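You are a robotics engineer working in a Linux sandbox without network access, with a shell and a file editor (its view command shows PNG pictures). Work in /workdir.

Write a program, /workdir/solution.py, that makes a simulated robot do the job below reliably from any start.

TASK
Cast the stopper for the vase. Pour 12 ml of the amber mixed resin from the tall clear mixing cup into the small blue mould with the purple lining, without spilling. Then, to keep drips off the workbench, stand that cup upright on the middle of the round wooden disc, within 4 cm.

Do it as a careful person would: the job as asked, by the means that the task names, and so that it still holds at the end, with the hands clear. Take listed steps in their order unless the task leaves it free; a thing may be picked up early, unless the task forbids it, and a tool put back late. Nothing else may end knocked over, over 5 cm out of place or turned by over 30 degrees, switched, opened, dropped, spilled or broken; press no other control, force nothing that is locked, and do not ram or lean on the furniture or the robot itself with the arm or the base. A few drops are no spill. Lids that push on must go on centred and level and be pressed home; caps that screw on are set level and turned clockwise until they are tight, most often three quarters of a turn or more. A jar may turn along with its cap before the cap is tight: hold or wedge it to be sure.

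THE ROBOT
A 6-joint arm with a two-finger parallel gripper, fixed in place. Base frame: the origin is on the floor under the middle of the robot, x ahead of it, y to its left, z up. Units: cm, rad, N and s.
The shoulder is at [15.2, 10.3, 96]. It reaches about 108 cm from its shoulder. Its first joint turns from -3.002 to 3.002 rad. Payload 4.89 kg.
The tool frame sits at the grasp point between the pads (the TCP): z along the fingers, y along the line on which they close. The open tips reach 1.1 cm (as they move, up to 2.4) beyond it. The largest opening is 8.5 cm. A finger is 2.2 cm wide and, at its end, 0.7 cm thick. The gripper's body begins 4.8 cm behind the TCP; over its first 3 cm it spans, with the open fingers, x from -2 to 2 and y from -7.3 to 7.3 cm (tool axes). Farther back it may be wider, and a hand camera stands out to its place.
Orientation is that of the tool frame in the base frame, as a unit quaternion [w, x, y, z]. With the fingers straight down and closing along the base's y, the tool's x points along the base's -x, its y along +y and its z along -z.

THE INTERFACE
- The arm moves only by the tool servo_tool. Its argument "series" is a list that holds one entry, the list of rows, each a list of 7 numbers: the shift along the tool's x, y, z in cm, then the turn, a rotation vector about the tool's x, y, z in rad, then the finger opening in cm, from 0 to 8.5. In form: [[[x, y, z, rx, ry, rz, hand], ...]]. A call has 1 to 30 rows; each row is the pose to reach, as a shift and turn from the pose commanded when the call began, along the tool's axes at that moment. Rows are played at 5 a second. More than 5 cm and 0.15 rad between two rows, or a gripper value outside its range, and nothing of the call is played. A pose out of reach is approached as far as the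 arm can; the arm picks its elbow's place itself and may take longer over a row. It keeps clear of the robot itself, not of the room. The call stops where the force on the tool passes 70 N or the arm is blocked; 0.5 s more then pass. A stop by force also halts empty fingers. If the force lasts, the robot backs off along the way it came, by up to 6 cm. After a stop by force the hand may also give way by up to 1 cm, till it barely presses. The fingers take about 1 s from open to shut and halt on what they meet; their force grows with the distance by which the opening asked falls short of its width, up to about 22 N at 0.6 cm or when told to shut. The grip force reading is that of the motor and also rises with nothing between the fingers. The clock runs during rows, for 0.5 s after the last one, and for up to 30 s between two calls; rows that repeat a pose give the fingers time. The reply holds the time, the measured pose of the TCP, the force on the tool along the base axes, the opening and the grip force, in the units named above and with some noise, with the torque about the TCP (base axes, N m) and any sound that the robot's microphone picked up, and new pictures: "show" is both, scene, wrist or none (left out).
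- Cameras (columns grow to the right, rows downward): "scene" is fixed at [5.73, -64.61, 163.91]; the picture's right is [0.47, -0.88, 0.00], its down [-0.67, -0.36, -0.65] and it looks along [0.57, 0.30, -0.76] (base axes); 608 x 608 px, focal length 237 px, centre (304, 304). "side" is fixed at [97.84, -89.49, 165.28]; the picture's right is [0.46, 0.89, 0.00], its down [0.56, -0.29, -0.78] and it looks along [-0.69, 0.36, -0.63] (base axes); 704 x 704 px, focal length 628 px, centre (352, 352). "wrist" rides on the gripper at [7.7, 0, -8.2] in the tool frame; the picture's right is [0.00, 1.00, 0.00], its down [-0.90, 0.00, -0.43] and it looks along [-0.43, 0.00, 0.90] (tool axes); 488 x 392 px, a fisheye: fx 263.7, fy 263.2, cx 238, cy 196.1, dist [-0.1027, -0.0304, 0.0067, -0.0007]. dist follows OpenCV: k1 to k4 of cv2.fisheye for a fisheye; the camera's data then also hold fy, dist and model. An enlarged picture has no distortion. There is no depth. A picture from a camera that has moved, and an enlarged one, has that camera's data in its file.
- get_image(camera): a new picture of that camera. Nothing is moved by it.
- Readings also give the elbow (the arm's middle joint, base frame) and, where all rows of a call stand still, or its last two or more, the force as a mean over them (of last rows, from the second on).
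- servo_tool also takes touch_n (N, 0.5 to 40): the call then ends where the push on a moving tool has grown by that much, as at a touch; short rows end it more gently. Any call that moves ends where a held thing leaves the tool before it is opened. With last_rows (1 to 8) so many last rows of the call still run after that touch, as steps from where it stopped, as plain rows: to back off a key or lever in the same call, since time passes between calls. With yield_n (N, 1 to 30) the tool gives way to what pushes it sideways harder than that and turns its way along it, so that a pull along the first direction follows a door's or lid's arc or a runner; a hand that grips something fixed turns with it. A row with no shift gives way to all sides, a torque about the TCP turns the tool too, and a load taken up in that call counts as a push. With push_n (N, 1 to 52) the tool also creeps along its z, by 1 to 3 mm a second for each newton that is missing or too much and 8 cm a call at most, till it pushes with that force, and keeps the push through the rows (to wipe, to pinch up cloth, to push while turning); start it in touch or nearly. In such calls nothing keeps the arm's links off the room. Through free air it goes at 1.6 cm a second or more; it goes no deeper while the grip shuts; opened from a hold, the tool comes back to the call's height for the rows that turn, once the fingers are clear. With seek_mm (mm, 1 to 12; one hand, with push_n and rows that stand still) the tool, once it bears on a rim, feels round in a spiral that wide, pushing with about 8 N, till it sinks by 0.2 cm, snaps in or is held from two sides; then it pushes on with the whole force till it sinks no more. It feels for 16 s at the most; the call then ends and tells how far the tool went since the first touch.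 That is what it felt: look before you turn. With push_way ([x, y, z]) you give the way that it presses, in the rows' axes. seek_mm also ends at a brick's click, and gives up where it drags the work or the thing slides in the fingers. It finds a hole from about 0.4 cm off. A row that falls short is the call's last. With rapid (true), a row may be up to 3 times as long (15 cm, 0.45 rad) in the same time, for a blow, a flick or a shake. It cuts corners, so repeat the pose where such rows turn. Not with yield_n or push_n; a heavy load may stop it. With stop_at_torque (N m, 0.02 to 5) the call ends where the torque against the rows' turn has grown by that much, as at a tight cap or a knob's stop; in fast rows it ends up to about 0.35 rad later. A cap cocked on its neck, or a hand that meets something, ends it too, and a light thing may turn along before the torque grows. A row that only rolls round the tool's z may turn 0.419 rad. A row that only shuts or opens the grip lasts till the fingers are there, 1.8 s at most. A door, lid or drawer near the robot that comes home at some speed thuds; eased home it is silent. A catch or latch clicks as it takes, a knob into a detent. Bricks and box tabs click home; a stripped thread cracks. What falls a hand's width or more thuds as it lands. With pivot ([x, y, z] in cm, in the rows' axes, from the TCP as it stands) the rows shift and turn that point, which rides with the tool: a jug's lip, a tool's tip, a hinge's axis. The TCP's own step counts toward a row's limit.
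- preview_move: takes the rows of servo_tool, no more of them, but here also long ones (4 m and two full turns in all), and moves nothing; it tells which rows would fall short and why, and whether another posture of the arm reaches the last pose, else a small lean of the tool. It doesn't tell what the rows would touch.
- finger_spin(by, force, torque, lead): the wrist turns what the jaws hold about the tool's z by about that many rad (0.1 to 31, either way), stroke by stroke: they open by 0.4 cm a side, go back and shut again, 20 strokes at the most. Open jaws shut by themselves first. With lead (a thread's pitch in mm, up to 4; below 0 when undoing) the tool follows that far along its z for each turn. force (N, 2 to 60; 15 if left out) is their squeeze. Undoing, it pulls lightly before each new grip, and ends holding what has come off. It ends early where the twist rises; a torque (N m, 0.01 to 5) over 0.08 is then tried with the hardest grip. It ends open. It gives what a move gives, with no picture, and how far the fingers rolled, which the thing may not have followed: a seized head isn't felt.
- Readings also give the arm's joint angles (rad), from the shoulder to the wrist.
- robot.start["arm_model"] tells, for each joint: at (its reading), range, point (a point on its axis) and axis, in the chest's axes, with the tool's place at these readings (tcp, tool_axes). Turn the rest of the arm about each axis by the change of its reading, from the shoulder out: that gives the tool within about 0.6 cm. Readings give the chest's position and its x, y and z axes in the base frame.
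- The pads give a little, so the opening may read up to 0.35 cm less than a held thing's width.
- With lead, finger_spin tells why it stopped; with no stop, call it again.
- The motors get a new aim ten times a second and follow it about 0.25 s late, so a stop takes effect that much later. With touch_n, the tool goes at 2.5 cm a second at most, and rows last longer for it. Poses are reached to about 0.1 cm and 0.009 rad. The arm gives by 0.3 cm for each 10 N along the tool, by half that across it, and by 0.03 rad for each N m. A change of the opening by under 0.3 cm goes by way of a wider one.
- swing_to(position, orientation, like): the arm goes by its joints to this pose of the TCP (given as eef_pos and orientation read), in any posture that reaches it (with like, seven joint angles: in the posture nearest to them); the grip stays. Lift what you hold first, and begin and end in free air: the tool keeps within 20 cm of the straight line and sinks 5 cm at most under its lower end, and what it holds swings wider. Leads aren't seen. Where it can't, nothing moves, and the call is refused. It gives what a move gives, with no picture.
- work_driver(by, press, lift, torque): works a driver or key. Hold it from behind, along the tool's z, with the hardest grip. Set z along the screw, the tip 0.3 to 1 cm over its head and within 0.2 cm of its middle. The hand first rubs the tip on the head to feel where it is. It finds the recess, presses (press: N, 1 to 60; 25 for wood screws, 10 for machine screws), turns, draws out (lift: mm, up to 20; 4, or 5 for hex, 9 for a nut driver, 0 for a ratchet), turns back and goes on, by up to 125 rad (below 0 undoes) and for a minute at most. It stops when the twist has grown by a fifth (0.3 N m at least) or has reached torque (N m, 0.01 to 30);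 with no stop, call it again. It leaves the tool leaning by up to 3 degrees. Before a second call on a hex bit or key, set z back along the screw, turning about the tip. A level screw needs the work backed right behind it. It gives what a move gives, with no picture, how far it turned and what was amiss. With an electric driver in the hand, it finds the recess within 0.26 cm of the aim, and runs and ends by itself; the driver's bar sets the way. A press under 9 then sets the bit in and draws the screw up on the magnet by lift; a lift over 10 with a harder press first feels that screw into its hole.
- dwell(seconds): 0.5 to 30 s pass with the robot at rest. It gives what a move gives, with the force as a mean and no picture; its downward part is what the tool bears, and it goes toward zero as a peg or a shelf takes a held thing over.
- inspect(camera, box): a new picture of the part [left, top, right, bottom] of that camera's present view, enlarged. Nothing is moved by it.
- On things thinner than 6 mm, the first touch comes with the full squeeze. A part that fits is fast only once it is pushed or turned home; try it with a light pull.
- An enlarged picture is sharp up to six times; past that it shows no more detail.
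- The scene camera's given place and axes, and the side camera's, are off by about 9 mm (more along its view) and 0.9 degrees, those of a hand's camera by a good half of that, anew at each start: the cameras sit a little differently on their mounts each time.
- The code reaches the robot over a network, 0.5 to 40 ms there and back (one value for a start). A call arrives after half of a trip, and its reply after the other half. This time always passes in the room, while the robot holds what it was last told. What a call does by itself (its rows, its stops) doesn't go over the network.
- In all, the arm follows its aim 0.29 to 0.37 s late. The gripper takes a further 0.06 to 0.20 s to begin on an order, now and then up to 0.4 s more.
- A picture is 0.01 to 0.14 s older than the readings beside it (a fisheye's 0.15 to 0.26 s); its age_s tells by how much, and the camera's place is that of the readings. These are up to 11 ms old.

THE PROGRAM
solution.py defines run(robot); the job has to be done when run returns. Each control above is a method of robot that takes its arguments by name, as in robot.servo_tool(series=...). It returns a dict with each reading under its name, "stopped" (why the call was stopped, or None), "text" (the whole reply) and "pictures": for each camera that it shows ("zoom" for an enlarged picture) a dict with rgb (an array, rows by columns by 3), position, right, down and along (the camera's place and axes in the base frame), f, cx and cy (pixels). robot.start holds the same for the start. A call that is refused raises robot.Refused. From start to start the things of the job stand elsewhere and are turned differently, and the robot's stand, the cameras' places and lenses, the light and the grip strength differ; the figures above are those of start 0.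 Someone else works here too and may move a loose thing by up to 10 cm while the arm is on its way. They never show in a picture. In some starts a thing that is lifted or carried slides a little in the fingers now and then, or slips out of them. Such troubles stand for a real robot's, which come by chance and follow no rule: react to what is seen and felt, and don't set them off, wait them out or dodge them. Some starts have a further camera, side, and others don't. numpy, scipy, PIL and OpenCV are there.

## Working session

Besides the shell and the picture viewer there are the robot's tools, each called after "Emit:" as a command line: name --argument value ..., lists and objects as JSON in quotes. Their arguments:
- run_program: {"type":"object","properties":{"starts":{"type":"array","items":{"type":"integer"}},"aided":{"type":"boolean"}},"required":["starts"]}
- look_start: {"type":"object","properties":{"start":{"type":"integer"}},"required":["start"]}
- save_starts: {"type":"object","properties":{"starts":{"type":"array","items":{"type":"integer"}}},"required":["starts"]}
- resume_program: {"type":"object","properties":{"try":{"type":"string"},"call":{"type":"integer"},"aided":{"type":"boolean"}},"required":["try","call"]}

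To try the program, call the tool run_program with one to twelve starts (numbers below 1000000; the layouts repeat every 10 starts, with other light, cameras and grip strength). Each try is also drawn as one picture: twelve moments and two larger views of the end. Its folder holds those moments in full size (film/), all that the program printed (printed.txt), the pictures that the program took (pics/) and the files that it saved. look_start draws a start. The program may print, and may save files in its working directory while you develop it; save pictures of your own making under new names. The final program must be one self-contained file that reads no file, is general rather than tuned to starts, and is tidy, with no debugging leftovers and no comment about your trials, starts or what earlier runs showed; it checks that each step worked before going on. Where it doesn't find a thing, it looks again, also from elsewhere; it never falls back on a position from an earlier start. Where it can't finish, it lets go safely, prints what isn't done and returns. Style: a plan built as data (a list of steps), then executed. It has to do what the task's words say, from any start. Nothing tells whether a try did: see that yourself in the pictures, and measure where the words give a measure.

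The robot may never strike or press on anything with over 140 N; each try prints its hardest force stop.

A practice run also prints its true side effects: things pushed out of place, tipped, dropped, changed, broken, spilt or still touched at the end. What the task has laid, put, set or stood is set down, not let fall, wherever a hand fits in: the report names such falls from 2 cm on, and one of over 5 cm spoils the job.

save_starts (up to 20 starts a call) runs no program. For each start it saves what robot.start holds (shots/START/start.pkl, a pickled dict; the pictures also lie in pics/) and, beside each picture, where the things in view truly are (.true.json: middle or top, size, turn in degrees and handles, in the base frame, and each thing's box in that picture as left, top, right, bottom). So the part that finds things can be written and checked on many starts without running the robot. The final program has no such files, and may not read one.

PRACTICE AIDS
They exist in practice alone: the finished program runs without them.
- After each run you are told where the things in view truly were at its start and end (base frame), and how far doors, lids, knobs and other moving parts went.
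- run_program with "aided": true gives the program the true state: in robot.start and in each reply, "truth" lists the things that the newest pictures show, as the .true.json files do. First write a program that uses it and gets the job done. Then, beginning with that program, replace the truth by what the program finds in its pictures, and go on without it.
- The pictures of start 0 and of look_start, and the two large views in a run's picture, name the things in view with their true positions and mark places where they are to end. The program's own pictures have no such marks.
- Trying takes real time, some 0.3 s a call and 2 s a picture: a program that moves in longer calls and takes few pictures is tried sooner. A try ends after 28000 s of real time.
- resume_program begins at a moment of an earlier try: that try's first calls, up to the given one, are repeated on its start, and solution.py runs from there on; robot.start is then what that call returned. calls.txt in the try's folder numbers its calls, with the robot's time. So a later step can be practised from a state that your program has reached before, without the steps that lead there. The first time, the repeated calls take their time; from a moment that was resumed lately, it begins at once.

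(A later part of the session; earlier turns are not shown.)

```bash
cd /workdir && cat dev/p2_cup.py dev/p3_find.py
```

```text
# ---------------------------------------------------------------- the cup and its resin

@dataclass
class Cup:
    """The cup: the centre of its rim, its axes (z out of the mouth, y across the grip) and the resin's height."""
    rim: np.ndarray
    axes: np.ndarray
    surface: float = 0.0
    squeeze: float = 0.0

    @property
    def tilt(self):
        return float(np.arccos(np.clip(self.axes[2, 2], -1, 1)))

    @property
    def lip(self):
        """The point of the rim over which the cup pours."""
        return self.rim + self.axes[:, 0] * RIM_RADIUS

    @property
    def head(self):
        """How high the resin stands over the rim's lowest point."""
        return self.surface - self.rim[2] + RIM_RADIUS * np.sin(self.tilt)

    @property
    def foot(self):
        return self.rim - self.axes[:, 2] * RIM_HEIGHT

    def stretch(self, angle):
        """The factor by which the grip's squeeze changes the radius."""
        return 1 - self.squeeze * np.sin(angle) ** 2

    def rim_points(self, angle, wider=0.0):
        radius = RIM_RADIUS * self.stretch(angle) + wider
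        return self.rim + (level(angle) * radius[..., None]) @ self.axes.T

    def off_rim(self, view, uv):
        """How far outside the rim these pixels lie, in its plane."""
        eye, rays = (view.eye - self.rim) @ self.axes, view.rays(uv) @ self.axes
        x, y, _ = (eye - rays * (eye[2] / rays[:, 2:])).T
        return np.hypot(x, y) - RIM_RADIUS * self.stretch(np.arctan2(y, x))

    def off_shore(self, view, uv):
        """How far beyond the cup's wall or floor these pixels lie, on the resin's surface."""
        x, y, z = ((view.on_level(uv, self.surface) - self.rim) @ self.axes).T
        wall = (MOUTH_RADIUS + CUP_TAPER * z) * self.stretch(np.arctan2(y, x))
        return np.maximum(np.hypot(x, y) - wall, -z - CUP_DEPTH)

    def volume(self, surface=None):
        """The ml that lie under a level surface at this height."""
        surface = self.surface if surface is None else surface
        slices = 600
        depth = (np.arange(slices) + 0.5) * CUP_DEPTH / slices
        radius = MOUTH_RADIUS - CUP_TAPER * depth
        above_axis = surface - self.rim[2] + depth * np.cos(self.tilt)
        chord = np.clip(above_axis / max(np.sin(self.tilt), 0.01) / radius, -1, 1)
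        area = radius ** 2 * (np.arccos(-chord) + chord * np.sqrt(1 - chord ** 2))
        return float(area.mean() * CUP_DEPTH)

    def holding(self, ml):
        return replace(self, surface=brentq(lambda z: self.volume(z) - ml, self.rim[2] - 15, self.rim[2] + 15))

    def brimming_tilt(self):
        """The tilt at which the resin reaches the lip."""
        ml = self.volume()
        return brentq(lambda tilt: replace(self, axes=turn([0, tilt, 0])).holding(ml).head, 0.1, 1.55)


def slid(cup, other):
    """Whether two seats of the cup in the fingers differ by more than its creep and the pictures' doubt."""
    return np.linalg.norm(cup.rim - other.rim) > 0.3 or np.linalg.norm(cup.foot - other.foot) > 0.65


def amber(rgb, bluest=0.2):
    """Pixels with the deep amber of resin that is seen through the cup's mouth."""
    red, green, blue = np.moveaxis(cv2.GaussianBlur(rgb, (0, 0), 0.8), -1, 0)
    return (red > 50) & (blue < bluest * red) & (green > 0.46 * red) & (green < (0.6 + bluest) * red)


def line_strength(inside, inner, outer, outside):
    """How clearly four colours across a thin line show its two opposite edges."""
    return np.sqrt(np.maximum(np.einsum("...k,...k", inner - inside, outer - outside), 0))


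def seek_rim(view, cup, reach):
    """The cup, moved to where a thin ring shows best within `reach` cm."""
    step, angles = 0.06, around(72)
    count = int(reach / step)
    ticks = np.arange(-count - 80, count + 81) * step
    plane = cup.rim + ticks[None, :, None] * cup.axes[:, 0] + ticks[:, None, None] * cup.axes[:, 1]
    flat = cv2.GaussianBlur(sample(view.rgb, view.project(plane)), (0, 0), 0.7)

    def shifted(radius, angle):
        u, v = np.rint(80 + radius * level(angle)[:2] / step).astype(int)
        return flat[v:v + 2 * count + 1, u:u + 2 * count + 1]

    def ring(radius):
        strengths = (line_strength(*(shifted(radius * cup.stretch(angle) + side, angle) for side in (-0.18, 0, 0, 0.18)))
                     for angle in angles)
        return sum(strength / (strength + 15) for strength in strengths)

    sizes = np.arange(0.86, 1.16, 0.02)
    scores = np.array([ring(size * RIM_RADIUS) for size in sizes])
    size, row, col = np.unravel_index(scores.argmax(), scores.shape)
    return replace(cup, rim=view.eye + (plane[80 + row, 80 + col] - view.eye) / sizes[size])


def rim_pixels(view, cup, reach):
    """Pixels on the rim's line near where this cup has it."""
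    angles, offsets = around(RIM_SAMPLES), np.arange(-reach, reach + 0.01, 0.02)
    colours = [np.mean([sample(view.rgb, view.project(cup.rim_points(angles[:, None] + along, offsets + side)))
                        for along in (-0.017, 0, 0.017)], axis=0) for side in (-0.15, -0.04, 0.04, 0.15)]
    offset, score = row_peaks(ndimage.gaussian_filter1d(line_strength(*colours), 1.5, axis=1), offsets)
    good = (score > 4) & (np.abs(offset) < reach - 0.03)
    return view.project(cup.rim_points(angles[good], offset[good]))


def shore_pixels(view, cup):
    """Pixels on the outline of the resin inside the rim, without the notches that glints cut into it."""
    mouth = np.zeros(view.rgb.shape[:2], np.uint8)
    cv2.fillPoly(mouth, [np.rint(view.project(cup.rim_points(around(60), wider=-0.2))).astype(np.int32)], 1)
    red, _, blue = view.rgb[mouth & amber(view.rgb, 0.25) > 0].sum(0)
    pool = cv2.morphologyEx(mouth & amber(view.rgb, blue / (red + 1) + 0.17), cv2.MORPH_OPEN, np.ones((3, 3), np.uint8))
    outline = max(cv2.findContours(pool, cv2.RETR_EXTERNAL, cv2.CHAIN_APPROX_NONE)[0], key=cv2.contourArea, default=[])
    if len(outline) < 30:
        return np.zeros((0, 2))
    cv2.fillConvexPoly(pool, cv2.convexHull(outline), 1)
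    inset = cv2.distanceTransform(pool, cv2.DIST_L2, 3)[outline[:, 0, 1], outline[:, 0, 0]]
    line = ndimage.gaussian_filter1d(outline[:, 0].astype(float), 3.0, axis=0, mode="wrap")
    outward = unit(np.roll(line, -1, 0) - np.roll(line, 1, 0) + 1e-9)[:, ::-1] * [-1, 1]
    offsets = np.arange(-4, 5.01, 0.25)
    depth = sample(view.rgb[..., 0] - 2 * view.rgb[..., 2], line[:, None] + outward[:, None] * offsets[:, None])
    offset, fall = row_peaks(-ndimage.gaussian_filter1d(depth, 3.0, axis=1, order=1), offsets)
    shore = line + outward * offset[:, None]
    return shore[(fall > 2) & (inset < 1 + len(line) / 150) & (cup.off_rim(view, shore) < -0.4)][::2]


def fit_cup(view, guess, reach=0.0, standing_on=None):
    """The cup with resin in it that a view shows within `reach` of the guess, or None.

    With `standing_on`, the height of what bears it, the cup is taken to be upright there.
    """
    first = seek_rim(view, guess, reach) if reach else guess
    spread = np.array([1.0, 1.0, 1.0, 0.1, 0.1, 1.0, 0.01])
    if standing_on is not None:
        first = replace(first, rim=view.on_level(view.project(first.rim), standing_on + RIM_HEIGHT))
        spread = np.array([1.0, 1.0, 0.03, 0.001, 0.001, 1.0, 0.0002])
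    first = first.holding(max(guess.volume(), 5.0))
    pixel = np.linalg.norm(first.rim - view.eye) / view.focal[0]

    def moved(change):
        return Cup(first.rim + change[:3], first.axes @ turn([change[3], change[4], 0]),
                   first.surface + change[5], first.squeeze + change[6])

    def misses(change):
        cup = moved(change)
        return cup.off_rim(view, rim) / pixel, cup.off_shore(view, shore) / slope

    def weighed(change, rim_scale, shore_scale):
        off_rim, off_shore = misses(change)
        return np.concatenate([off_rim / rim_scale, off_shore / shore_scale, change / spread])

    change = np.zeros(7)
    for band, loss in ((0.3, "soft_l1"), (0.3, "cauchy"), (0.16, "cauchy")):
        cup = moved(change)
        rim, shore = rim_pixels(view, cup, band), shore_pixels(view, cup)
        if len(rim) < 0.3 * RIM_SAMPLES or len(shore) < 15:
            return None
        slope = np.hypot(*(cup.off_shore(view, shore + step) - cup.off_shore(view, shore) for step in np.eye(2)))
        slope = np.maximum(slope, 0.2 * pixel)
        for _ in range(2):
            off_rim, off_shore = (np.median(np.abs(miss)) for miss in misses(change))
            change = least_squares(weighed, change, args=(0.2 + 1.5 * off_rim, 0.2 + 4 * off_shore),
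                                   loss=loss, x_scale=spread, max_nfev=12).x
    off_rim, off_shore = map(np.abs, misses(change))
    on_rim, on_shore = (off_rim < 0.3 + 0.03 / pixel).sum() / RIM_SAMPLES, np.mean(off_shore < 0.8 + 0.05 / pixel)
    DEBUG.update(rim=rim, shore=shore, q=(on_rim, on_shore, np.median(off_rim), np.median(off_shore)), cup=moved(change))
    return moved(change) if on_rim > 0.3 and on_shore > 0.7 else None


# ---------------------------------------------------------------- finding things

def round_kernel(radius):
    ticks = np.arange(-int(radius), int(radius) + 1)
    return (np.hypot(*np.meshgrid(ticks, ticks)) <= radius).astype(np.float32)


def share(mask, radius):
    """The share of the mask within this many pixels of each pixel."""
    kernel = round_kernel(radius)
    return cv2.filter2D(mask.astype(np.float32), -1, kernel / kernel.sum(), borderType=cv2.BORDER_CONSTANT)


def peaks(score, grid, least, window):
    """The grid's points at which the score peaks over `least`, the best first."""
    found = (score > least) & (score == ndimage.maximum_filter(score, window))
    spots = []
    for spot in grid[found][np.argsort(-score[found])][:200]:
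        if all(apart(spot, other) > 2 for other in spots):
            spots.append(spot)
    return spots


def fit_circle(points, middle, radius, scale):
    """The middle and the radius of the circle through most of these points, and how many lie on it."""
    def misses(circle):
        return np.linalg.norm(points[:, :2] - circle[:2], axis=1) - circle[2]

    if len(points) < 3:
        return middle, radius, 0
    circle = least_squares(misses, [middle[0], middle[1], radius], loss="cauchy", f_scale=scale).x
    return np.append(circle[:2], middle[2]), circle[2], int((np.abs(misses(circle)) < 2 * scale).sum())


def lining(rgb):
    """Pixels with the purple of the mould's lining, and those as dark as its hollow."""
    red, green, blue = np.moveaxis(cv2.GaussianBlur(rgb, (0, 0), 0.7), -1, 0)
    purple = (green < 0.8 * np.minimum(red, blue) - 3) & (red > 0.5 * blue) & (red < 1.6 * blue)
    return purple, (green < 26) & (red < 70) & (blue < red + 32)


def lined(view, top):
    """Whether the view shows the lining's purple round this middle."""
    ring = top + level(around(36))[None] * 0.87 * MOULD_RADIUS
    return sample(lining(view.rgb)[0].astype(np.float32), view.project(ring)).mean() > 0.4


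def mould_spots(view, grid):
    """Places on a level grid where the view shows a mould-sized purple top round a dark or amber hollow."""
    radius = MOULD_RADIUS / (grid[0, 1, 0] - grid[0, 0, 0])
    masks = np.dstack([*lining(view.rgb), amber(view.rgb), view.rgb[..., 1] > 75])
    flat, seen = view.from_above(grid, masks.astype(np.float32))
    purple, dark, resin, light = np.moveaxis(flat * seen[..., None], -1, 0)
    top = np.maximum.reduce([purple, dark, resin])
    score = 2 * share(top, radius) - 2.25 * share(top, 1.5 * radius)
    likely = (share(purple, radius) > 0.2) & (share(dark + resin, radius / 2) > 0.3) & (share(light, 2 * radius) > 0.25)
    return peaks(score * likely, grid, 0.4, int(radius))


def fit_mould(view, near, reach):
    """The middle of the mould's top near a place, at that place's height, and how wide it looks there; or None."""
    purple, dark = lining(view.rgb)
    top = cv2.GaussianBlur((purple | dark).astype(np.float32), (0, 0), 0.7)
    angles, radii = around(72), np.arange(0.65, 1.4, 0.015) * MOULD_RADIUS
    for spot in mould_spots(view, level_grid(near, reach + 2 * MOULD_RADIUS, 0.2, near[2])):
        spokes = sample(top, view.project(spot + level(angles)[:, None] * radii[:, None]))
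        spokes = np.maximum.accumulate(spokes[:, ::-1], axis=1)
        blur = 1.7 * np.linalg.norm(spot - view.eye) / view.focal[0]
        edge = radii[0] + spokes.sum(1) * (radii[1] - radii[0]) + blur
        middle, radius, count = fit_circle(spot + level(angles) * edge[:, None], spot, MOULD_RADIUS, 0.12)
        if count > 0.6 * len(angles) and abs(radius / MOULD_RADIUS - 1) < 0.2:
            return middle, radius
    return None


def resin_spots(view, grid):
    """Places on a level grid where the view shows an amber patch as wide as the cup's floor."""
    step = grid[0, 1, 0] - grid[0, 0, 0]
    top, seen = view.from_above(grid)
    red, green, blue = np.moveaxis(top + 1, -1, 0)
    depth = np.clip((red - blue) / red, 0, 1) * ((green > 0.42 * red) & (green < 0.85 * red) & (red > 50) & seen)
    wood = min(np.median(depth[depth > 0]), 0.7) if depth.any() else 0.0
    return peaks(share(depth, 2.2 / step), grid, wood + 0.08, int(4 / step))


def fit_disc(view, near, reach):
    """The middle of the wooden disc's top near a place, at that place's height; or None."""
    step, angles = 0.25, around(120)
    grid = level_grid(near, reach + DISC_RADIUS + 1, step, near[2])
    top, seen = view.from_above(grid)
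    shade = cv2.GaussianBlur(np.log(top + 20), (0, 0), 1.0)
    slopes = np.stack([cv2.Sobel(shade, -1, 1, 0), cv2.Sobel(shade, -1, 0, 1)]) / 8
    xx, yy, xy = ((slopes[i] * slopes[j]).sum(-1) * seen for i, j in ((0, 0), (1, 1), (0, 1)))
    strength = xx + yy + 0.02 ** 2
    ticks = np.arange(-DISC_RADIUS - 1, DISC_RADIUS + 1.01, step)
    x, y = np.meshgrid(ticks, ticks)
    ring = np.exp(-0.5 * ((np.hypot(x, y) - DISC_RADIUS) / 0.25) ** 2)
    bearing = 2 * np.arctan2(y, x)
    score = (cv2.filter2D((xx - yy) / strength, -1, ring * np.cos(bearing), borderType=cv2.BORDER_CONSTANT)
             + cv2.filter2D(2 * xy / strength, -1, ring * np.sin(bearing), borderType=cv2.BORDER_CONSTANT)) / ring.sum()
    radii, inside = DISC_RADIUS + np.arange(-0.8, 0.81, 0.05), DISC_RADIUS - np.arange(0.9, 2.2, 0.15)
    for spot in peaks(score, grid, 0.2, 20)[:6]:
        uv = view.project(spot + level(angles)[:, None] * radii[:, None])
        rise = ndimage.gaussian_filter1d(sample(np.log(view.rgb + 20), uv), 2.5, axis=1, order=1)
        edge, _ = row_peaks(np.linalg.norm(rise, axis=2) - 0.3 * rise.sum(2), radii)
        border, shown = sample(view.rgb, view.project(spot + level(angles)[:, None] * inside[:, None])), view.shows(uv).all(1)
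        even = np.abs(np.log((border + 20) / (np.median(border[shown], axis=(0, 1)) + 20))).max(2) < 0.2
        plain = shown & ((even & wooden(border)).mean(1) > 0.8)
        middle, radius, count = fit_circle((spot + level(angles) * edge[:, None])[plain], spot, DISC_RADIUS, 0.12)
        DEBUG.setdefault('dq', []).append((round(radius, 1), count, int(shown.sum())))
        if count > max(0.28 * len(angles), 0.6 * shown.sum()) and abs(radius - DISC_RADIUS) < 0.7:
            return middle
    return None
```

```bash
cd /workdir && cat dev/p4_arm.py
```

```text
# ---------------------------------------------------------------- the arm

def cup_axes(heading, tilt=0.0):
    """The axes of a cup that is tipped toward a heading."""
    return turn(UP * heading) @ turn([0, tilt, 0])


def tool_axes(heading, pitch):
    """The axes of a tool that points toward a heading, `pitch` below level, and closes on a level line."""
    return cup_axes(heading, pitch) @ np.array([[0.0, 0, 1], [0, -1, 0], [1, 0, 0]])


def angle_between(axes, other):
    return Rotation.from_matrix(axes.T @ other).magnitude()


class Arm:
    """Smooth moves in the base frame. A pose is a place and axes; a way gives a pose for each t from 0 to 1."""

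    def __init__(self, robot):
        self.robot = robot
        self.opening = OPEN
        start = robot.start
        points, axes, tcp = (np.array(start["arm_model"][key], float) for key in ("point", "axis", "tcp"))
        self.hub = start["chest position"] + points[0] @ start["chest axes"]
        self.wrist_links = np.abs([(tcp - points[5]) @ axes[6], (points[6] - points[5]) @ axes[5],
                                   (points[5] - points[0]) @ axes[1]])
        self.long_links = np.linalg.norm(np.cross([points[3] - points[1], points[4] - points[3]], axes[1]), axis=1)
        self.read(start)

    def read(self, reply):
        w, x, y, z = reply["orientation"]
        self.axes = Rotation.from_quat([x, y, z, w]).as_matrix()
        self.place = np.array(reply["eef_pos"], float)
        self.width = reply["width"]
        self.picture = reply.get("pictures", {}).get("wrist")

    @property
    def heading(self):
        return float(np.arctan2(self.axes[0, 1], -self.axes[1, 1]))

    @property
    def squeeze(self):
        """How far something between the fingers keeps them from the opening asked."""
        return self.width - self.opening

    def bearing(self, place):
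        return float(np.arctan2(place[1] - self.hub[1], place[0] - self.hub[0]))

    def wrist(self, place, axes):
        """Where the forearm ends when the tool has this pose."""
        behind, inward, sideways = self.wrist_links
        knuckle = place - behind * axes[:, 2]
        left = level(self.bearing(knuckle) + np.arccos(min(sideways / apart(knuckle, self.hub), 1)))
        return knuckle - inward * unit(np.cross(axes[:, 2], left)) - sideways * left

    def elbow_back(self, place, axes):
        """How far the elbow stands out behind the first joint when the tool has this pose."""
        (upper, fore), span = self.long_links, self.wrist(place, axes) - self.hub
        length = np.linalg.norm(span)
        bend = np.arccos(np.clip((upper ** 2 + length ** 2 - fore ** 2) / (2 * upper * length), -1, 1))
        return -upper * np.cos(np.arcsin(span[2] / length) + bend)

    def rows(self, poses):
        """Poses as rows from the present one, with turns that run on past half a circle."""
        rows, twist = [], np.zeros(3)
        for place, axes in poses:
            last, twist = twist, Rotation.from_matrix(self.axes.T @ axes).as_rotvec()
            if np.linalg.norm(twist - last) > 1.3 * np.pi:
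                twist = twist - 2 * np.pi * unit(twist)
            rows.append([*((place - self.place) @ self.axes).tolist(), *twist.tolist(), float(self.opening)])
        return rows

    def can_follow(self, poses):
        """Whether these poses are in reach, with the elbow kept out of the room behind the robot."""
        room = max(ELBOW_ROOM, self.elbow_back(self.place, self.axes) + 1)
        return (all(self.elbow_back(*pose) < room for pose in poses)
                and "would fall short" not in self.robot.preview_move(series=[self.rows(poses)]))

    def play(self, poses, rest=2, show="wrist", touch=None):
        """Goes through poses, one a row. Tells whether a touch ended the move; falling short is trouble."""
        options = {"touch_n": touch} if touch else {}
        reply = self.robot.servo_tool(series=[self.rows(poses + poses[-1:] * rest)], show=show, **options)
        self.read(reply)
        touched = bool(touch and reply["stopped"])
        if not touched and np.linalg.norm(self.place - poses[-1][0]) > 1.0:
            raise Trouble(reply["stopped"] or "the arm fell short of its aim")
        return touched

    def glide(self, way, pace, turn_pace, show="wrist", **options):
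        """Follows a way, easing in and out, at up to these cm and rad a row."""
        probes = [way(t) for t in np.linspace(0, 1, 11)]
        rows = 1 + 15 * max(max(np.linalg.norm(b[0] - a[0]) / pace, angle_between(a[1], b[1]) / turn_pace)
                            for a, b in zip(probes, probes[1:]))
        legs = int(np.ceil(rows / 25))
        ramp = np.linspace(0, 1, int(round(rows / legs)) + 1)[1:]
        return any(self.play([way((leg + t) / legs) for t in ramp ** 2 * (3 - 2 * ramp)],
                             show=show if leg == legs - 1 else "none", **options) for leg in range(legs))

    def move(self, place, axes=None, pivot=(0, 0, 0), pace=2.5, **options):
        """Goes to a pose so that the pivot, a point in the tool's frame, moves in a straight line."""
        first_axes, last_axes = self.axes, self.axes if axes is None else axes
        first, last = self.place + first_axes @ pivot, place + last_axes @ pivot
        twist = Rotation.from_matrix(last_axes @ first_axes.T).as_rotvec()

        def way(t):
            now = turn(twist * t) @ first_axes
            return first + (last - first) * t - now @ pivot, now

        return self.glide(way, pace, 0.08, **options)

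    def way_round(self, place, heading, pitch):
        """A way round the arm's first joint to a pose, on which the wrist keeps within its range."""
        def polar(place, heading, pitch):
            bearing = self.bearing(place)
            swing = (heading - bearing + 0.2) % (2 * np.pi) - 0.2
            return np.array([bearing, apart(place, self.hub), place[2], swing, pitch])

        fingers = self.axes[:, 2]
        first = polar(self.place, self.heading, np.arctan2(-fingers[2], fingers @ level(self.heading)))
        last = polar(place, heading, pitch)
        roll = Rotation.from_matrix(tool_axes(self.heading, first[4]).T @ self.axes).as_rotvec()

        def way(t):
            bearing, radius, z, swing, pitch = first + (last - first) * t
            return (at_height(self.hub + radius * level(bearing), z),
                    tool_axes(bearing + swing, pitch) @ turn(roll * (1 - t)))

        return way

    def rise_to(self, z):
        if self.place[2] < z - 1:
            self.move(at_height(self.place, z), show="none")

    def set_fingers(self, opening):
        self.opening = opening
        self.play([(self.place, self.axes)])
```

```bash
cd /workdir && cat dev/p5_job.py
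```

```text
# ---------------------------------------------------------------- the job

def lip_height(tilt):
    """How high over the mould the lip of a cup at this tilt keeps the cup's wall and foot clear."""
    return np.interp(tilt / DEGREE, [20, 45, 50, 60, 65], [18.5, 16, 7, 4, 1.9])


def trend(readings, ahead):
    """The value that the last few readings point to, so many readings ahead."""
    last = (readings[:1] * 4 + readings)[-5:]
    return np.polyval(np.polyfit(np.arange(-4, 1), last, 1), ahead)


class Job:
    """What is known of the things, and the steps that work on them."""

    def __init__(self, robot):
        self.robot, self.arm = robot, Arm(robot)
        self.eye = (robot.start["pictures"]["wrist"]["position"] - self.arm.place) @ self.arm.axes
        self.mount, self.bench, self.trued = np.zeros(6), BENCH_HEIGHT, False
        self.pictures, self.amber_spots, self.mould_sights = [], [], []
        self.mould = None       # the middle of its top
        self.disc = None        # the middle of its top
        self.cup = None         # as it was last seen
        self.held = None        # the cup in the tool's frame, while it is gripped
        self.home = None        # where it was picked up
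        self.full = None        # its ml before any had run out
        self.poured = 0.0

    # ------------------------------------------------------------ choosing headings

    def pick_heading(self, place, poses_at, swing=0.0, crowding=lambda heading: 0.0):
        """The heading for work at a place that is easiest and least crowded, of those whose poses are in reach."""
        far = np.clip((apart(place, self.arm.hub) - 70) / 20, 0, 1)
        bearing = self.arm.bearing(place)
        easy = bearing + (50 * DEGREE + swing) * (1 - far) + 25 * DEGREE * far

        def cost(heading):
            wrist = min(self.arm.wrist(*pose)[2] for pose in poses_at(heading)) - self.bench
            return abs(heading - easy) + crowding(heading) + 0.6 * max(WRIST_HEIGHT + 1.5 - wrist, 0)

        for heading in sorted(bearing + np.arange(10, 131, 10) * DEGREE, key=cost):
            if self.arm.can_follow(poses_at(heading)):
                return heading
        raise Trouble("a place is out of the arm's reach")

    def crowding(self, place):
        """A measure, by heading, of how much of the room that the hand needs round a cup no picture shows empty."""
        x, y, z = np.meshgrid(np.arange(-12, 2.1, 0.7), np.arange(-8.4, 8.5, 0.7), [7.0, 9.0, 11.3])
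        needed = (np.hypot(x, y) > 4.2) & (z > 1 - x) & (np.abs(y) < 6.5 + 0.4 * np.abs(x))
        hand = np.stack([x, y, z], -1)[needed][None]
        views = [View(picture, self.mount) for picture in self.pictures[-5:]]
        bare = [wooden(view.rgb).astype(np.float32) for view in views]

        def crowding(heading):
            points = at_height(place, self.bench) + hand @ cup_axes(heading).T
            sights = [view.from_above(points, wood) for view, wood in zip(views, bare)]
            empty = np.any([(wood > 0.5) & seen for wood, seen in sights], axis=0)
            return np.sqrt((~empty & (sum(seen for _, seen in sights) > 1)).sum()) / 2

        return crowding

    # ------------------------------------------------------------ looking

    def view(self):
        """What the hand's camera shows from where the arm stands."""
        return View(self.arm.picture or self.robot.get_image(camera="wrist")["pictures"]["wrist"], self.mount)

    def close_up(self):
        """An enlarged view of the cup."""
        box = self.view().box_around(self.cup.rim_points(around(24), wider=0.5))
        return View(self.robot.inspect(camera="wrist", box=box)["pictures"]["zoom"], self.mount)

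    def look_from(self, place, height, pitch, **preferences):
        """Takes the empty hand's camera to this height over the bench at a place, and looks."""
        def way(heading):
            spot = at_height(place, self.bench + height) - tool_axes(heading, pitch) @ self.eye
            return self.arm.way_round(spot, heading, pitch)

        self.arm.rise_to(self.bench + CLEAR_HEIGHT)
        heading = self.pick_heading(place, lambda h: list(map(way(h), np.linspace(0.1, 1, 10))), **preferences)
        self.arm.glide(way(heading), 4.0, 0.13)
        self.pictures.append(self.arm.picture)
        return self.view()

    def spots_in(self, view):
        """The places at which a view shows the mould, the disc and anything amber, as three lists."""
        def grid(height):
            return level_grid(self.arm.hub, REACH, 0.35, self.bench + height)

        disc = fit_disc(view, at_height(self.arm.hub, self.bench + DISC_HEIGHT), REACH)
        return (mould_spots(view, grid(MOULD_HEIGHT))[:1], [] if disc is None else [disc],
                resin_spots(view, grid(RESIN_HEIGHT))[:3])

    def surveys(self):
        """What the hand's camera shows from one place over the bench after another, the likeliest first."""
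        views = [View(picture) for picture in self.robot.start["pictures"].values()]
        grid = level_grid(self.arm.hub, REACH, 1.0, self.bench)
        bench = np.any([wooden(top) & seen for top, seen in (view.from_above(grid) for view in views)], axis=0)
        radius = np.linalg.norm((grid - self.arm.hub)[..., :2], axis=2)
        places = grid[(share(bench, 10) > 0.5) & (radius > 42) & (radius < 64)]
        moulds, discs, _ = (sum(kind, []) for kind in zip(*map(self.spots_in, views)))
        middle = np.mean((moulds[:1] or [self.arm.place]) * 2 + discs[:1], axis=0)
        while len(places):
            place = places[np.linalg.norm((places - middle)[:, :2], axis=1).argmin()]
            places = places[np.linalg.norm(places - place, axis=1) > 22]
            with suppress(Trouble):
                yield self.spots_in(self.look_from(place, 45, 65 * DEGREE, swing=-12 * DEGREE))

    def sight_mould(self, reach):
        """Adds what is in view to the estimate of the mould's top. Tells whether the mould is in view."""
        view = self.view()
        found = fit_mould(view, self.mould, reach)
        if found is None:
            return False
        if apart(found[0], self.mould) > 1.0:
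            self.mould_sights = []
        self.mould_sights.append((view.eye, *found))

        def misses(top):
            off = [(top[2] - self.bench - MOULD_HEIGHT) / 0.4]
            for eye, middle, radius in self.mould_sights:
                scale, blur = (top[2] - eye[2]) / (middle[2] - eye[2]), 0.007 * np.linalg.norm(middle - eye)
                off += [*(eye + (middle - eye) * scale - top)[:2] / blur, (radius * scale - MOULD_RADIUS) / blur]
            return off

        self.mould = least_squares(misses, found[0]).x
        return True

    def sight_disc(self, reach):
        """Takes the disc's place from what is in view. Tells whether the disc is in view."""
        found = fit_disc(self.view(), at_height(self.disc, self.bench + DISC_HEIGHT), reach)
        self.disc = self.disc if found is None else found
        return found is not None

    def sight_cup(self, near, reach):
        """Looks down on an upright cup with resin in it near a place. Tells whether one is in view."""
        view = self.view()
        for spot in resin_spots(view, level_grid(near, reach + 4, 0.25, self.support(near) + RESIN_HEIGHT))[:2]:
            guess = Cup(at_height(spot, self.support(spot) + RIM_HEIGHT), cup_axes(self.arm.heading), spot[2])
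            cup = fit_cup(view, guess, 1.5, standing_on=self.support(spot))
            if cup:
                self.cup = cup
                return True
        return False

    def support(self, place):
        """The height of what bears a cup that stands here."""
        return self.bench + DISC_HEIGHT * (apart(place, self.disc) < DISC_RADIUS)

    # ------------------------------------------------------------ the cup in the hand

    def note_seat(self):
        arm = self.arm
        self.held = replace(self.cup, rim=(self.cup.rim - arm.place) @ arm.axes, axes=arm.axes.T @ self.cup.axes)

    def watch_cup(self):
        """Takes up any slack in the grip and looks at the cup's seat and resin. Tells whether they could be seen."""
        arm = self.arm
        while arm.squeeze < LEAST_SQUEEZE and arm.opening > GRIP_OPENING - 1:
            arm.set_fingers(arm.opening - 0.31)
        if arm.squeeze < LEAST_SQUEEZE:
            raise Trouble("the cup is not in the fingers")
        guess = replace(self.held, rim=arm.place + arm.axes @ self.held.rim, axes=arm.axes @ self.held.axes)
        guess, view = guess.holding(self.cup.volume()), self.view()
        fits = (fit_cup(view, guess, reach) for reach in (1.8, 0.0, 3.5))
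        seen = next((cup for cup in fits if cup and abs(cup.volume() - guess.volume()) < 8), None)
        self.cup = seen or guess
        self.note_seat()
        if not seen: DEBUG.get('note', print)('UNSEEN', DEBUG['q'])
        return seen is not None

    def seated_well(self):
        """Whether the fingers still hold the cup across its middle, far enough under its rim to pour."""
        ahead, _, height = -self.held.rim @ self.held.axes
        lean = np.arccos(min(self.held.axes[:, 2] @ tool_axes(0, GRIP_PITCH)[2], 1))
        return abs(ahead) < 1.5 and 1.3 < -height < 4.8 and lean < 16 * DEGREE

    def upright(self, place, heading, lift=0.0):
        """The tool's pose that has the cup's foot `lift` over a place, as upright as the wrist's height allows there."""
        for lean in np.arange(9) * DEGREE:
            axes = cup_axes(heading, lean) @ self.held.axes.T
            if self.arm.wrist(place - axes @ self.held.foot, axes)[2] > self.bench + WRIST_HEIGHT:
                break
        return place + lift * UP - axes @ self.held.foot, axes

    def tipped(self, heading, tilt):
        """The tool's pose that has the cup at a tilt with its lip over the mould."""
        axes = cup_axes(heading, tilt) @ self.held.axes.T
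        return self.mould + lip_height(tilt) * UP - LIP_SHORT * level(heading) - axes @ self.held.lip, axes

    def carry(self, pose, **options):
        """Moves the held cup. Tells whether it is seen in the fingers afterwards."""
        if self.arm.move(*pose, pivot=self.held.lip, **options):
            raise Trouble("the cup met something on its way")
        return self.watch_cup()

    def approach(self, pose, heading, offsets, sight):
        """Carries the cup to a pose, with one offset after another, till `sight` finds the thing that it goes to."""
        for offset in offsets:
            place, axes = pose(heading)
            place = place + cup_axes(heading) @ offset
            if self.arm.can_follow([(place, axes)]):
                self.carry((place, axes))
                if sight(16):
                    return
        raise Trouble("the place for the cup is not to be seen")

    def tip(self, heading, tilt, **options):
        """Tips the cup over the mould, and sees that the mould is under its lip and the grip fit for pouring."""
        if not self.carry(self.tipped(heading, tilt), **options):
            raise Trouble("the cup is not to be seen in the fingers")
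        if not self.sight_mould(12) or apart(self.cup.lip, self.mould) > 2.5:
            raise Trouble("the mould is not under the cup's lip")
        if not self.seated_well():
            raise Trouble("the cup has slid too far in the fingers")

    def gauge(self, heading):
        """Measures what has been poured, with the resin at rest and well back from the lip."""
        for _ in range(3):
            self.tip(heading, GAUGE_TILT, rest=5)
            cup = fit_cup(self.close_up(), self.cup)
            if cup and abs(cup.tilt - GAUGE_TILT) < 2.5 * DEGREE and abs(cup.volume() - self.cup.volume()) < 2.5:
                self.cup, self.full = cup, self.full or cup.volume()
                self.poured = self.full - cup.volume()
                self.note_seat()
                return
        raise Trouble("the resin in the cup cannot be measured")

    def trickle(self, heading, wanted):
        """Tips the cup little by little, till about `wanted` ml have run out or the cup or the mould shifts."""
        arm, seat, readings, running = self.arm, self.held, [], False

        def nudge(degrees, **options):
            axes = turn(level(heading + np.pi / 2) * degrees * DEGREE) @ arm.axes
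            spout = self.mould + lip_height(self.cup.tilt + degrees * DEGREE) * UP - LIP_SHORT * level(heading)
            arm.move(spout - axes @ self.held.lip, axes, self.held.lip, **options)

        seen = self.carry(self.tipped(heading, self.cup.brimming_tilt() - 2 * DEGREE))
        while seen and len(readings) < 80 and not slid(seat, self.held) and lined(self.view(), self.mould):
            readings.append(self.cup.volume() + ML_PER_MISREAD_TILT * self.held.axes[:, 2] @ seat.axes[:, 0])
            if not running:
                before, running = np.median(readings[-6:]), self.cup.head > RUNNING_HEAD
            to_go = max(wanted * FALL_PER_ML, LEAST_FALL) - before + trend(readings, 0.5)
            DEBUG.get('note', print)('  run' if running else '  dry', readings[-1], before, to_go)
            if running and to_go < 0:
                break
            step = np.interp(to_go, [0, 4], [0.12, 0.25]) if running else 0.25
            nudge(np.interp(self.cup.head, [-0.5, -0.15, 0.24, 0.32, 1.0], [1.5, step, step, 0.0, -4.5]))
            seen = self.watch_cup()
        nudge(-8, rest=5, show="none")

    def hovering(self, place, heading):
        return self.upright(at_height(place, self.bench + CARRY_HEIGHT), heading)

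    def heading_to_stand(self, place):
        return self.pick_heading(place, lambda h: [self.hovering(place, h), self.upright(place, h)],
                                 crowding=self.crowding(place))

    def set_down(self, place, heading):
        """Lowers the cup till it stands on a place under it, lets go and lifts the hand off it."""
        arm = self.arm
        for _ in range(4):
            seat = self.held
            self.carry(self.upright(place, heading, 1.8), touch=6.0)
            if slid(seat, self.held):
                continue
            touched = arm.move(*self.upright(place, heading, -1.2), pace=0.3, touch=2.5, show="none")
            DEBUG.get('note', print)('touch', touched, (arm.place + arm.axes @ self.held.foot) - place, arm.wrist(arm.place, arm.axes))
            if touched and (arm.place + arm.axes @ self.held.foot)[2] < place[2] + 0.9:
                self.let_go()
                return
        raise Trouble("the cup did not come to stand")

    def let_go(self):
        arm = self.arm
        arm.set_fingers(OPEN)
        self.amber_spots.insert(0, at_height(arm.place, self.bench + RESIN_HEIGHT))
        self.held = self.cup = None
        if self.sight_cup(arm.place, 3):
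            aside = np.clip((self.cup.rim - arm.place) @ arm.axes[:, 1], -0.6, 0.6)
            arm.move(arm.place + aside * arm.axes[:, 1], show="none")
        arm.move(arm.place + 8 * UP, pace=1.5)

    def recover(self, for_good=False):
        """Rights and lifts a held cup, sets it down if it needs a new grip or the job ends, and clears the hand."""
        arm = self.arm
        if self.held and arm.squeeze < 0.1:
            self.let_go()
        if self.held:
            lip, axes = arm.place + arm.axes @ self.held.lip, cup_axes(arm.heading) @ self.held.axes.T
            self.carry((at_height(lip, self.bench + CARRY_HEIGHT + RIM_HEIGHT) - axes @ self.held.lip, axes))
        for place in [self.disc, self.home] if self.poured > 0.5 else [self.home, self.disc]:
            if self.held and (for_good or not (self.dosed() or self.seated_well())):
                with suppress(Trouble):
                    arm.rise_to(self.bench + CARRY_HEIGHT + RIM_HEIGHT - GRIP_DEPTH)
                    heading = self.heading_to_stand(place)
                    self.carry(self.hovering(place, heading))
                    self.set_down(place, heading)
        arm.rise_to(self.bench + CLEAR_HEIGHT)

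    # ------------------------------------------------------------ the steps

    def find_mould_and_disc(self):
        for moulds, discs, ambers in self.surveys():
            self.amber_spots += ambers
            self.disc = (discs + [self.disc])[0]
            if moulds and not self.mould_sights:
                self.mould = moulds[0]
                self.look_from(self.mould, 29, 75 * DEGREE, swing=40 * DEGREE)
                self.sight_mould(14)
            if self.mould_sights and self.disc is not None:
                return

    def find_cup(self):
        """Looks straight down on amber spots in turn, till one of them proves to be the cup."""
        tried = []
        for spots in itertools.chain([self.amber_spots[:3]], (ambers for _, _, ambers in self.surveys())):
            while spots := [spot for spot in spots if all(apart(spot, other) > 3 for other in tried)]:
                tried.append(spots[0])
                with suppress(Trouble):
                    view = self.look_from(spots[0], 32, 80 * DEGREE, swing=62 * DEGREE)
                    if self.sight_cup(spots[0], 12):
                        return
                    spots = resin_spots(view, level_grid(spots[0], 18, 0.3, self.bench + RESIN_HEIGHT))[:1] + spots

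    def true_camera(self):
        self.look_from(self.cup.rim, HOVER_HEIGHT, GRIP_PITCH, crowding=self.crowding(self.cup.rim))
        mount, bench, agreeing = calibrate(self.pictures[-4:])
        if agreeing < 30:
            self.cup = None
            raise Trouble("the pictures of the bench do not agree")
        self.mount, self.bench, self.trued = mount, bench, True

    def pick_up(self):
        """Comes down round the cup in stages, with a look at each, grips it lightly and lifts it."""
        arm, self.amber_spots = self.arm, [self.cup.foot] + self.amber_spots
        if apart(self.cup.rim, arm.place) > 1.5 or angle_between(arm.axes, tool_axes(arm.heading, GRIP_PITCH)) > 0.05:
            self.look_from(self.cup.rim, HOVER_HEIGHT, GRIP_PITCH, crowding=self.crowding(self.cup.rim))
        grasp = self.cup.rim - GRIP_DEPTH * UP
        heading = self.pick_heading(grasp, lambda h: [(grasp + z * UP, tool_axes(h, GRIP_PITCH)) for z in (15, 0)],
                                    crowding=self.crowding(grasp))
        axes = tool_axes(heading, GRIP_PITCH)
        if angle_between(arm.axes, axes) > 0.05:
            arm.move(arm.place, axes)
        for height, leeway, touch in ((5.5, 2.0, None), (0.0, 1.0, 4.0), (0.0, 0.8, None)):
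            self.cup = None
            if not self.sight_cup(arm.place, 12) or apart(self.cup.rim, arm.place) > leeway:
                raise Trouble("the cup is not where it was")
            grasp = self.cup.rim - GRIP_DEPTH * UP
            if touch and apart(grasp, arm.place) > 0.2:
                arm.move(at_height(grasp, arm.place[2]), show="none")
            if arm.move(grasp + height * UP, axes, pace=2.0, touch=touch):
                raise Trouble("the fingers met something on their way round the cup")
        self.home = self.cup.foot
        self.note_seat()
        arm.set_fingers(GRIP_OPENING)
        self.watch_cup()
        self.carry((arm.place + 1.2 * UP, axes))
        self.carry((grasp + CARRY_HEIGHT * UP, axes))

    def pour(self):
        def heading_to_pour():
            tilts = np.array([20, 45, 50, 65, 82]) * DEGREE
            return self.pick_heading(self.mould, lambda h: [self.tipped(h, tilt) for tilt in tilts])

        self.approach(lambda h: self.tipped(h, 45 * DEGREE), heading_to_pour(),
                      ([0, 0, 0], [-7, 0, 2], [7, 0, 2], [0, 8, 6]), self.sight_mould)
        self.mould_sights, heading = self.mould_sights[-1:], heading_to_pour()
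        if apart(self.tipped(heading, 45 * DEGREE)[0], self.arm.place) > 2:
            self.tip(heading, 45 * DEGREE)
        self.gauge(heading)
        for _ in range(6):
            DEBUG.get('note', print)('gauge', self.poured, self.mould)
            if self.dosed():
                break
            self.tip(heading, self.cup.brimming_tilt() - 9 * DEGREE)
            self.trickle(heading, DOSE - self.poured)
            self.gauge(heading)
        self.carry(self.tipped(heading, 20 * DEGREE))

    def stand_on_disc(self):
        heading = self.heading_to_stand(self.disc)
        self.approach(lambda h: self.hovering(self.disc, h), heading,
                      ([0, 0, 0], [-16, 0, 0], [-8, 16, 6], [-8, -16, 6]), self.sight_disc)
        if apart(self.cup.foot, self.disc) > OFF_MIDDLE:
            heading = self.heading_to_stand(self.disc)
            self.carry(self.hovering(self.disc, heading))
        self.set_down(self.disc, heading)
        if self.sight_cup(self.disc, 6):
            self.cup = fit_cup(self.close_up(), self.cup, standing_on=self.disc[2]) or self.cup
        self.arm.move(self.arm.place + 9 * UP - 14 * level(heading))
        self.sight_disc(12)

    def dosed(self):
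        return self.poured > DOSE - DOSE_SLACK

    def finished(self):
        return bool(self.dosed() and self.cup and not self.held and apart(self.cup.foot, self.disc) < OFF_MIDDLE)


# ---------------------------------------------------------------- the plan

@dataclass
class Step:
    words: str
    act: Callable[[Job], None]
    holds: Callable[[Job], bool]


PLAN = [
    Step("find the mould and the disc", Job.find_mould_and_disc, lambda job: job.mould_sights and job.disc is not None),
    Step("find the cup with the resin", Job.find_cup, lambda job: job.cup),
    Step("true up the hand's camera", Job.true_camera, lambda job: job.trued),
    Step("pick up the cup", Job.pick_up, lambda job: job.held or job.finished()),
    Step("pour 12 ml into the mould", Job.pour, Job.dosed),
    Step("stand the cup on the middle of the disc", Job.stand_on_disc, Job.finished),
]


def run(robot):
    """Does the first step of the plan that doesn't hold, till all hold or there has been too much trouble."""
    job, troubles = Job(robot), 0
    while (left := [step for step in PLAN if not step.holds(job)]) and troubles < MOST_TROUBLES:
        try:
            left[0].act(job)
            DEBUG.get('note', print)(left[0].words)
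            if not left[0].holds(job):
                raise Trouble("its check failed")
        except (Trouble, robot.Refused) as trouble:
            print(f"Trouble with '{left[0].words}': {trouble}")
            DEBUG.get('note', print)('TROUBLE', trouble)
            troubles += 1
            with suppress(Trouble, robot.Refused):
                job.recover(for_good=troubles == MOST_TROUBLES)
    if left:
        print("Not done: " + "; ".join(step.words for step in left))
    else:
        print(f"Poured {job.poured:.1f} ml; the cup stands {apart(job.cup.foot, job.disc):.1f} cm from the disc's middle.")
```

```bash
cd /workdir && cat dev/hook.py dev/lg.py; ls; ls runs 2>/dev/null | tail -20
```

```text
import pickle
class Logged:
    def __init__(s, robot):
        s.r = robot; s.start = robot.start; s.Refused = robot.Refused; s.log = [('start', '', {}, robot.start)]; s.tag = ''; s.clock = 0
    def __getattr__(s, name):
        def call(**kw):
            o = getattr(s.r, name)(**kw); s.log.append((name, s.tag, kw, o)); s.clock = o.get('clock', s.clock); return o
        return call
_run, _init = run, Job.__init__
def run(robot):
    R = Logged(robot); F = open('log.txt', 'w'); cups = []; J = []
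    np.set_printoptions(precision=2, suppress=True)
    Job.__init__ = lambda s, r: (J.append(s), _init(s, r))[1]
    def note(tag, *more):
        job = J[0]; c = job.cup; cups.append((tag, len(R.log) - 1, c and dict(c.__dict__)))
        print(tag, '#%d' % (len(R.log) - 1), R.clock, job.arm.width, 'tilt %.2f V %.2f head %.3f' % (c.tilt / DEGREE, c.volume(), c.head) if c else '',
              'arm %.2f' % (np.arctan2(-job.arm.axes[2, 2], job.arm.axes[2, 0]) / DEGREE - 45),
              job.held.rim if job.held else c.rim if c else '', *[np.round(m, 2) if not isinstance(m, (Exception, bool, str)) else m for m in more], file=F, flush=True)
    DEBUG['note'] = note
    try:
        _run(R)
    finally:
        pickle.dump(dict(log=R.log, cups=cups, mount=J[0].mount, bench=J[0].bench, mould=J[0].mould), open('log.pkl', 'wb'))
import sys,re,glob
for d in sys.argv[1:]:
  for f in sorted(glob.glob(f'/workdir/runs/{d}*/log.txt')):
    print('==',f.split('/')[-2]); run=[]
    for l in open(f):
        if l.startswith('  '):
            t=l.split(); run.append((t[0],t[-3],t[-2],t[-1],t[9],t[11])); continue
        if run:
            print('    ml',' '.join(('*' if r[0]=='run' and (i==0 or run[i-1][0]=='dry') else '')+'%.1f'%float(r[1]) for i,r in enumerate(run)),'| before',run[-1][2],'togo',run[-1][3],'maxhead',max(float(r[4]) for r in run),'arm',run[-1][5]); run=[]
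        if not re.match('find|true',l): print(l.rstrip()[:230])
    print('>>',open(f.replace('log.txt','printed.txt')).read().strip()[-200:].split('\n')[-1])
dev
pics
runs
shots
solution.py
start0
008_start20
009_start20
009_start23
010_start20
011_start22
011_start24
012_start22
012_start24
012_start26
012_start28
013_start24
013_start29
014_start30
014_start31
014_start32
014_start33
014_start35
014_start36
014_start37
014_start38
```

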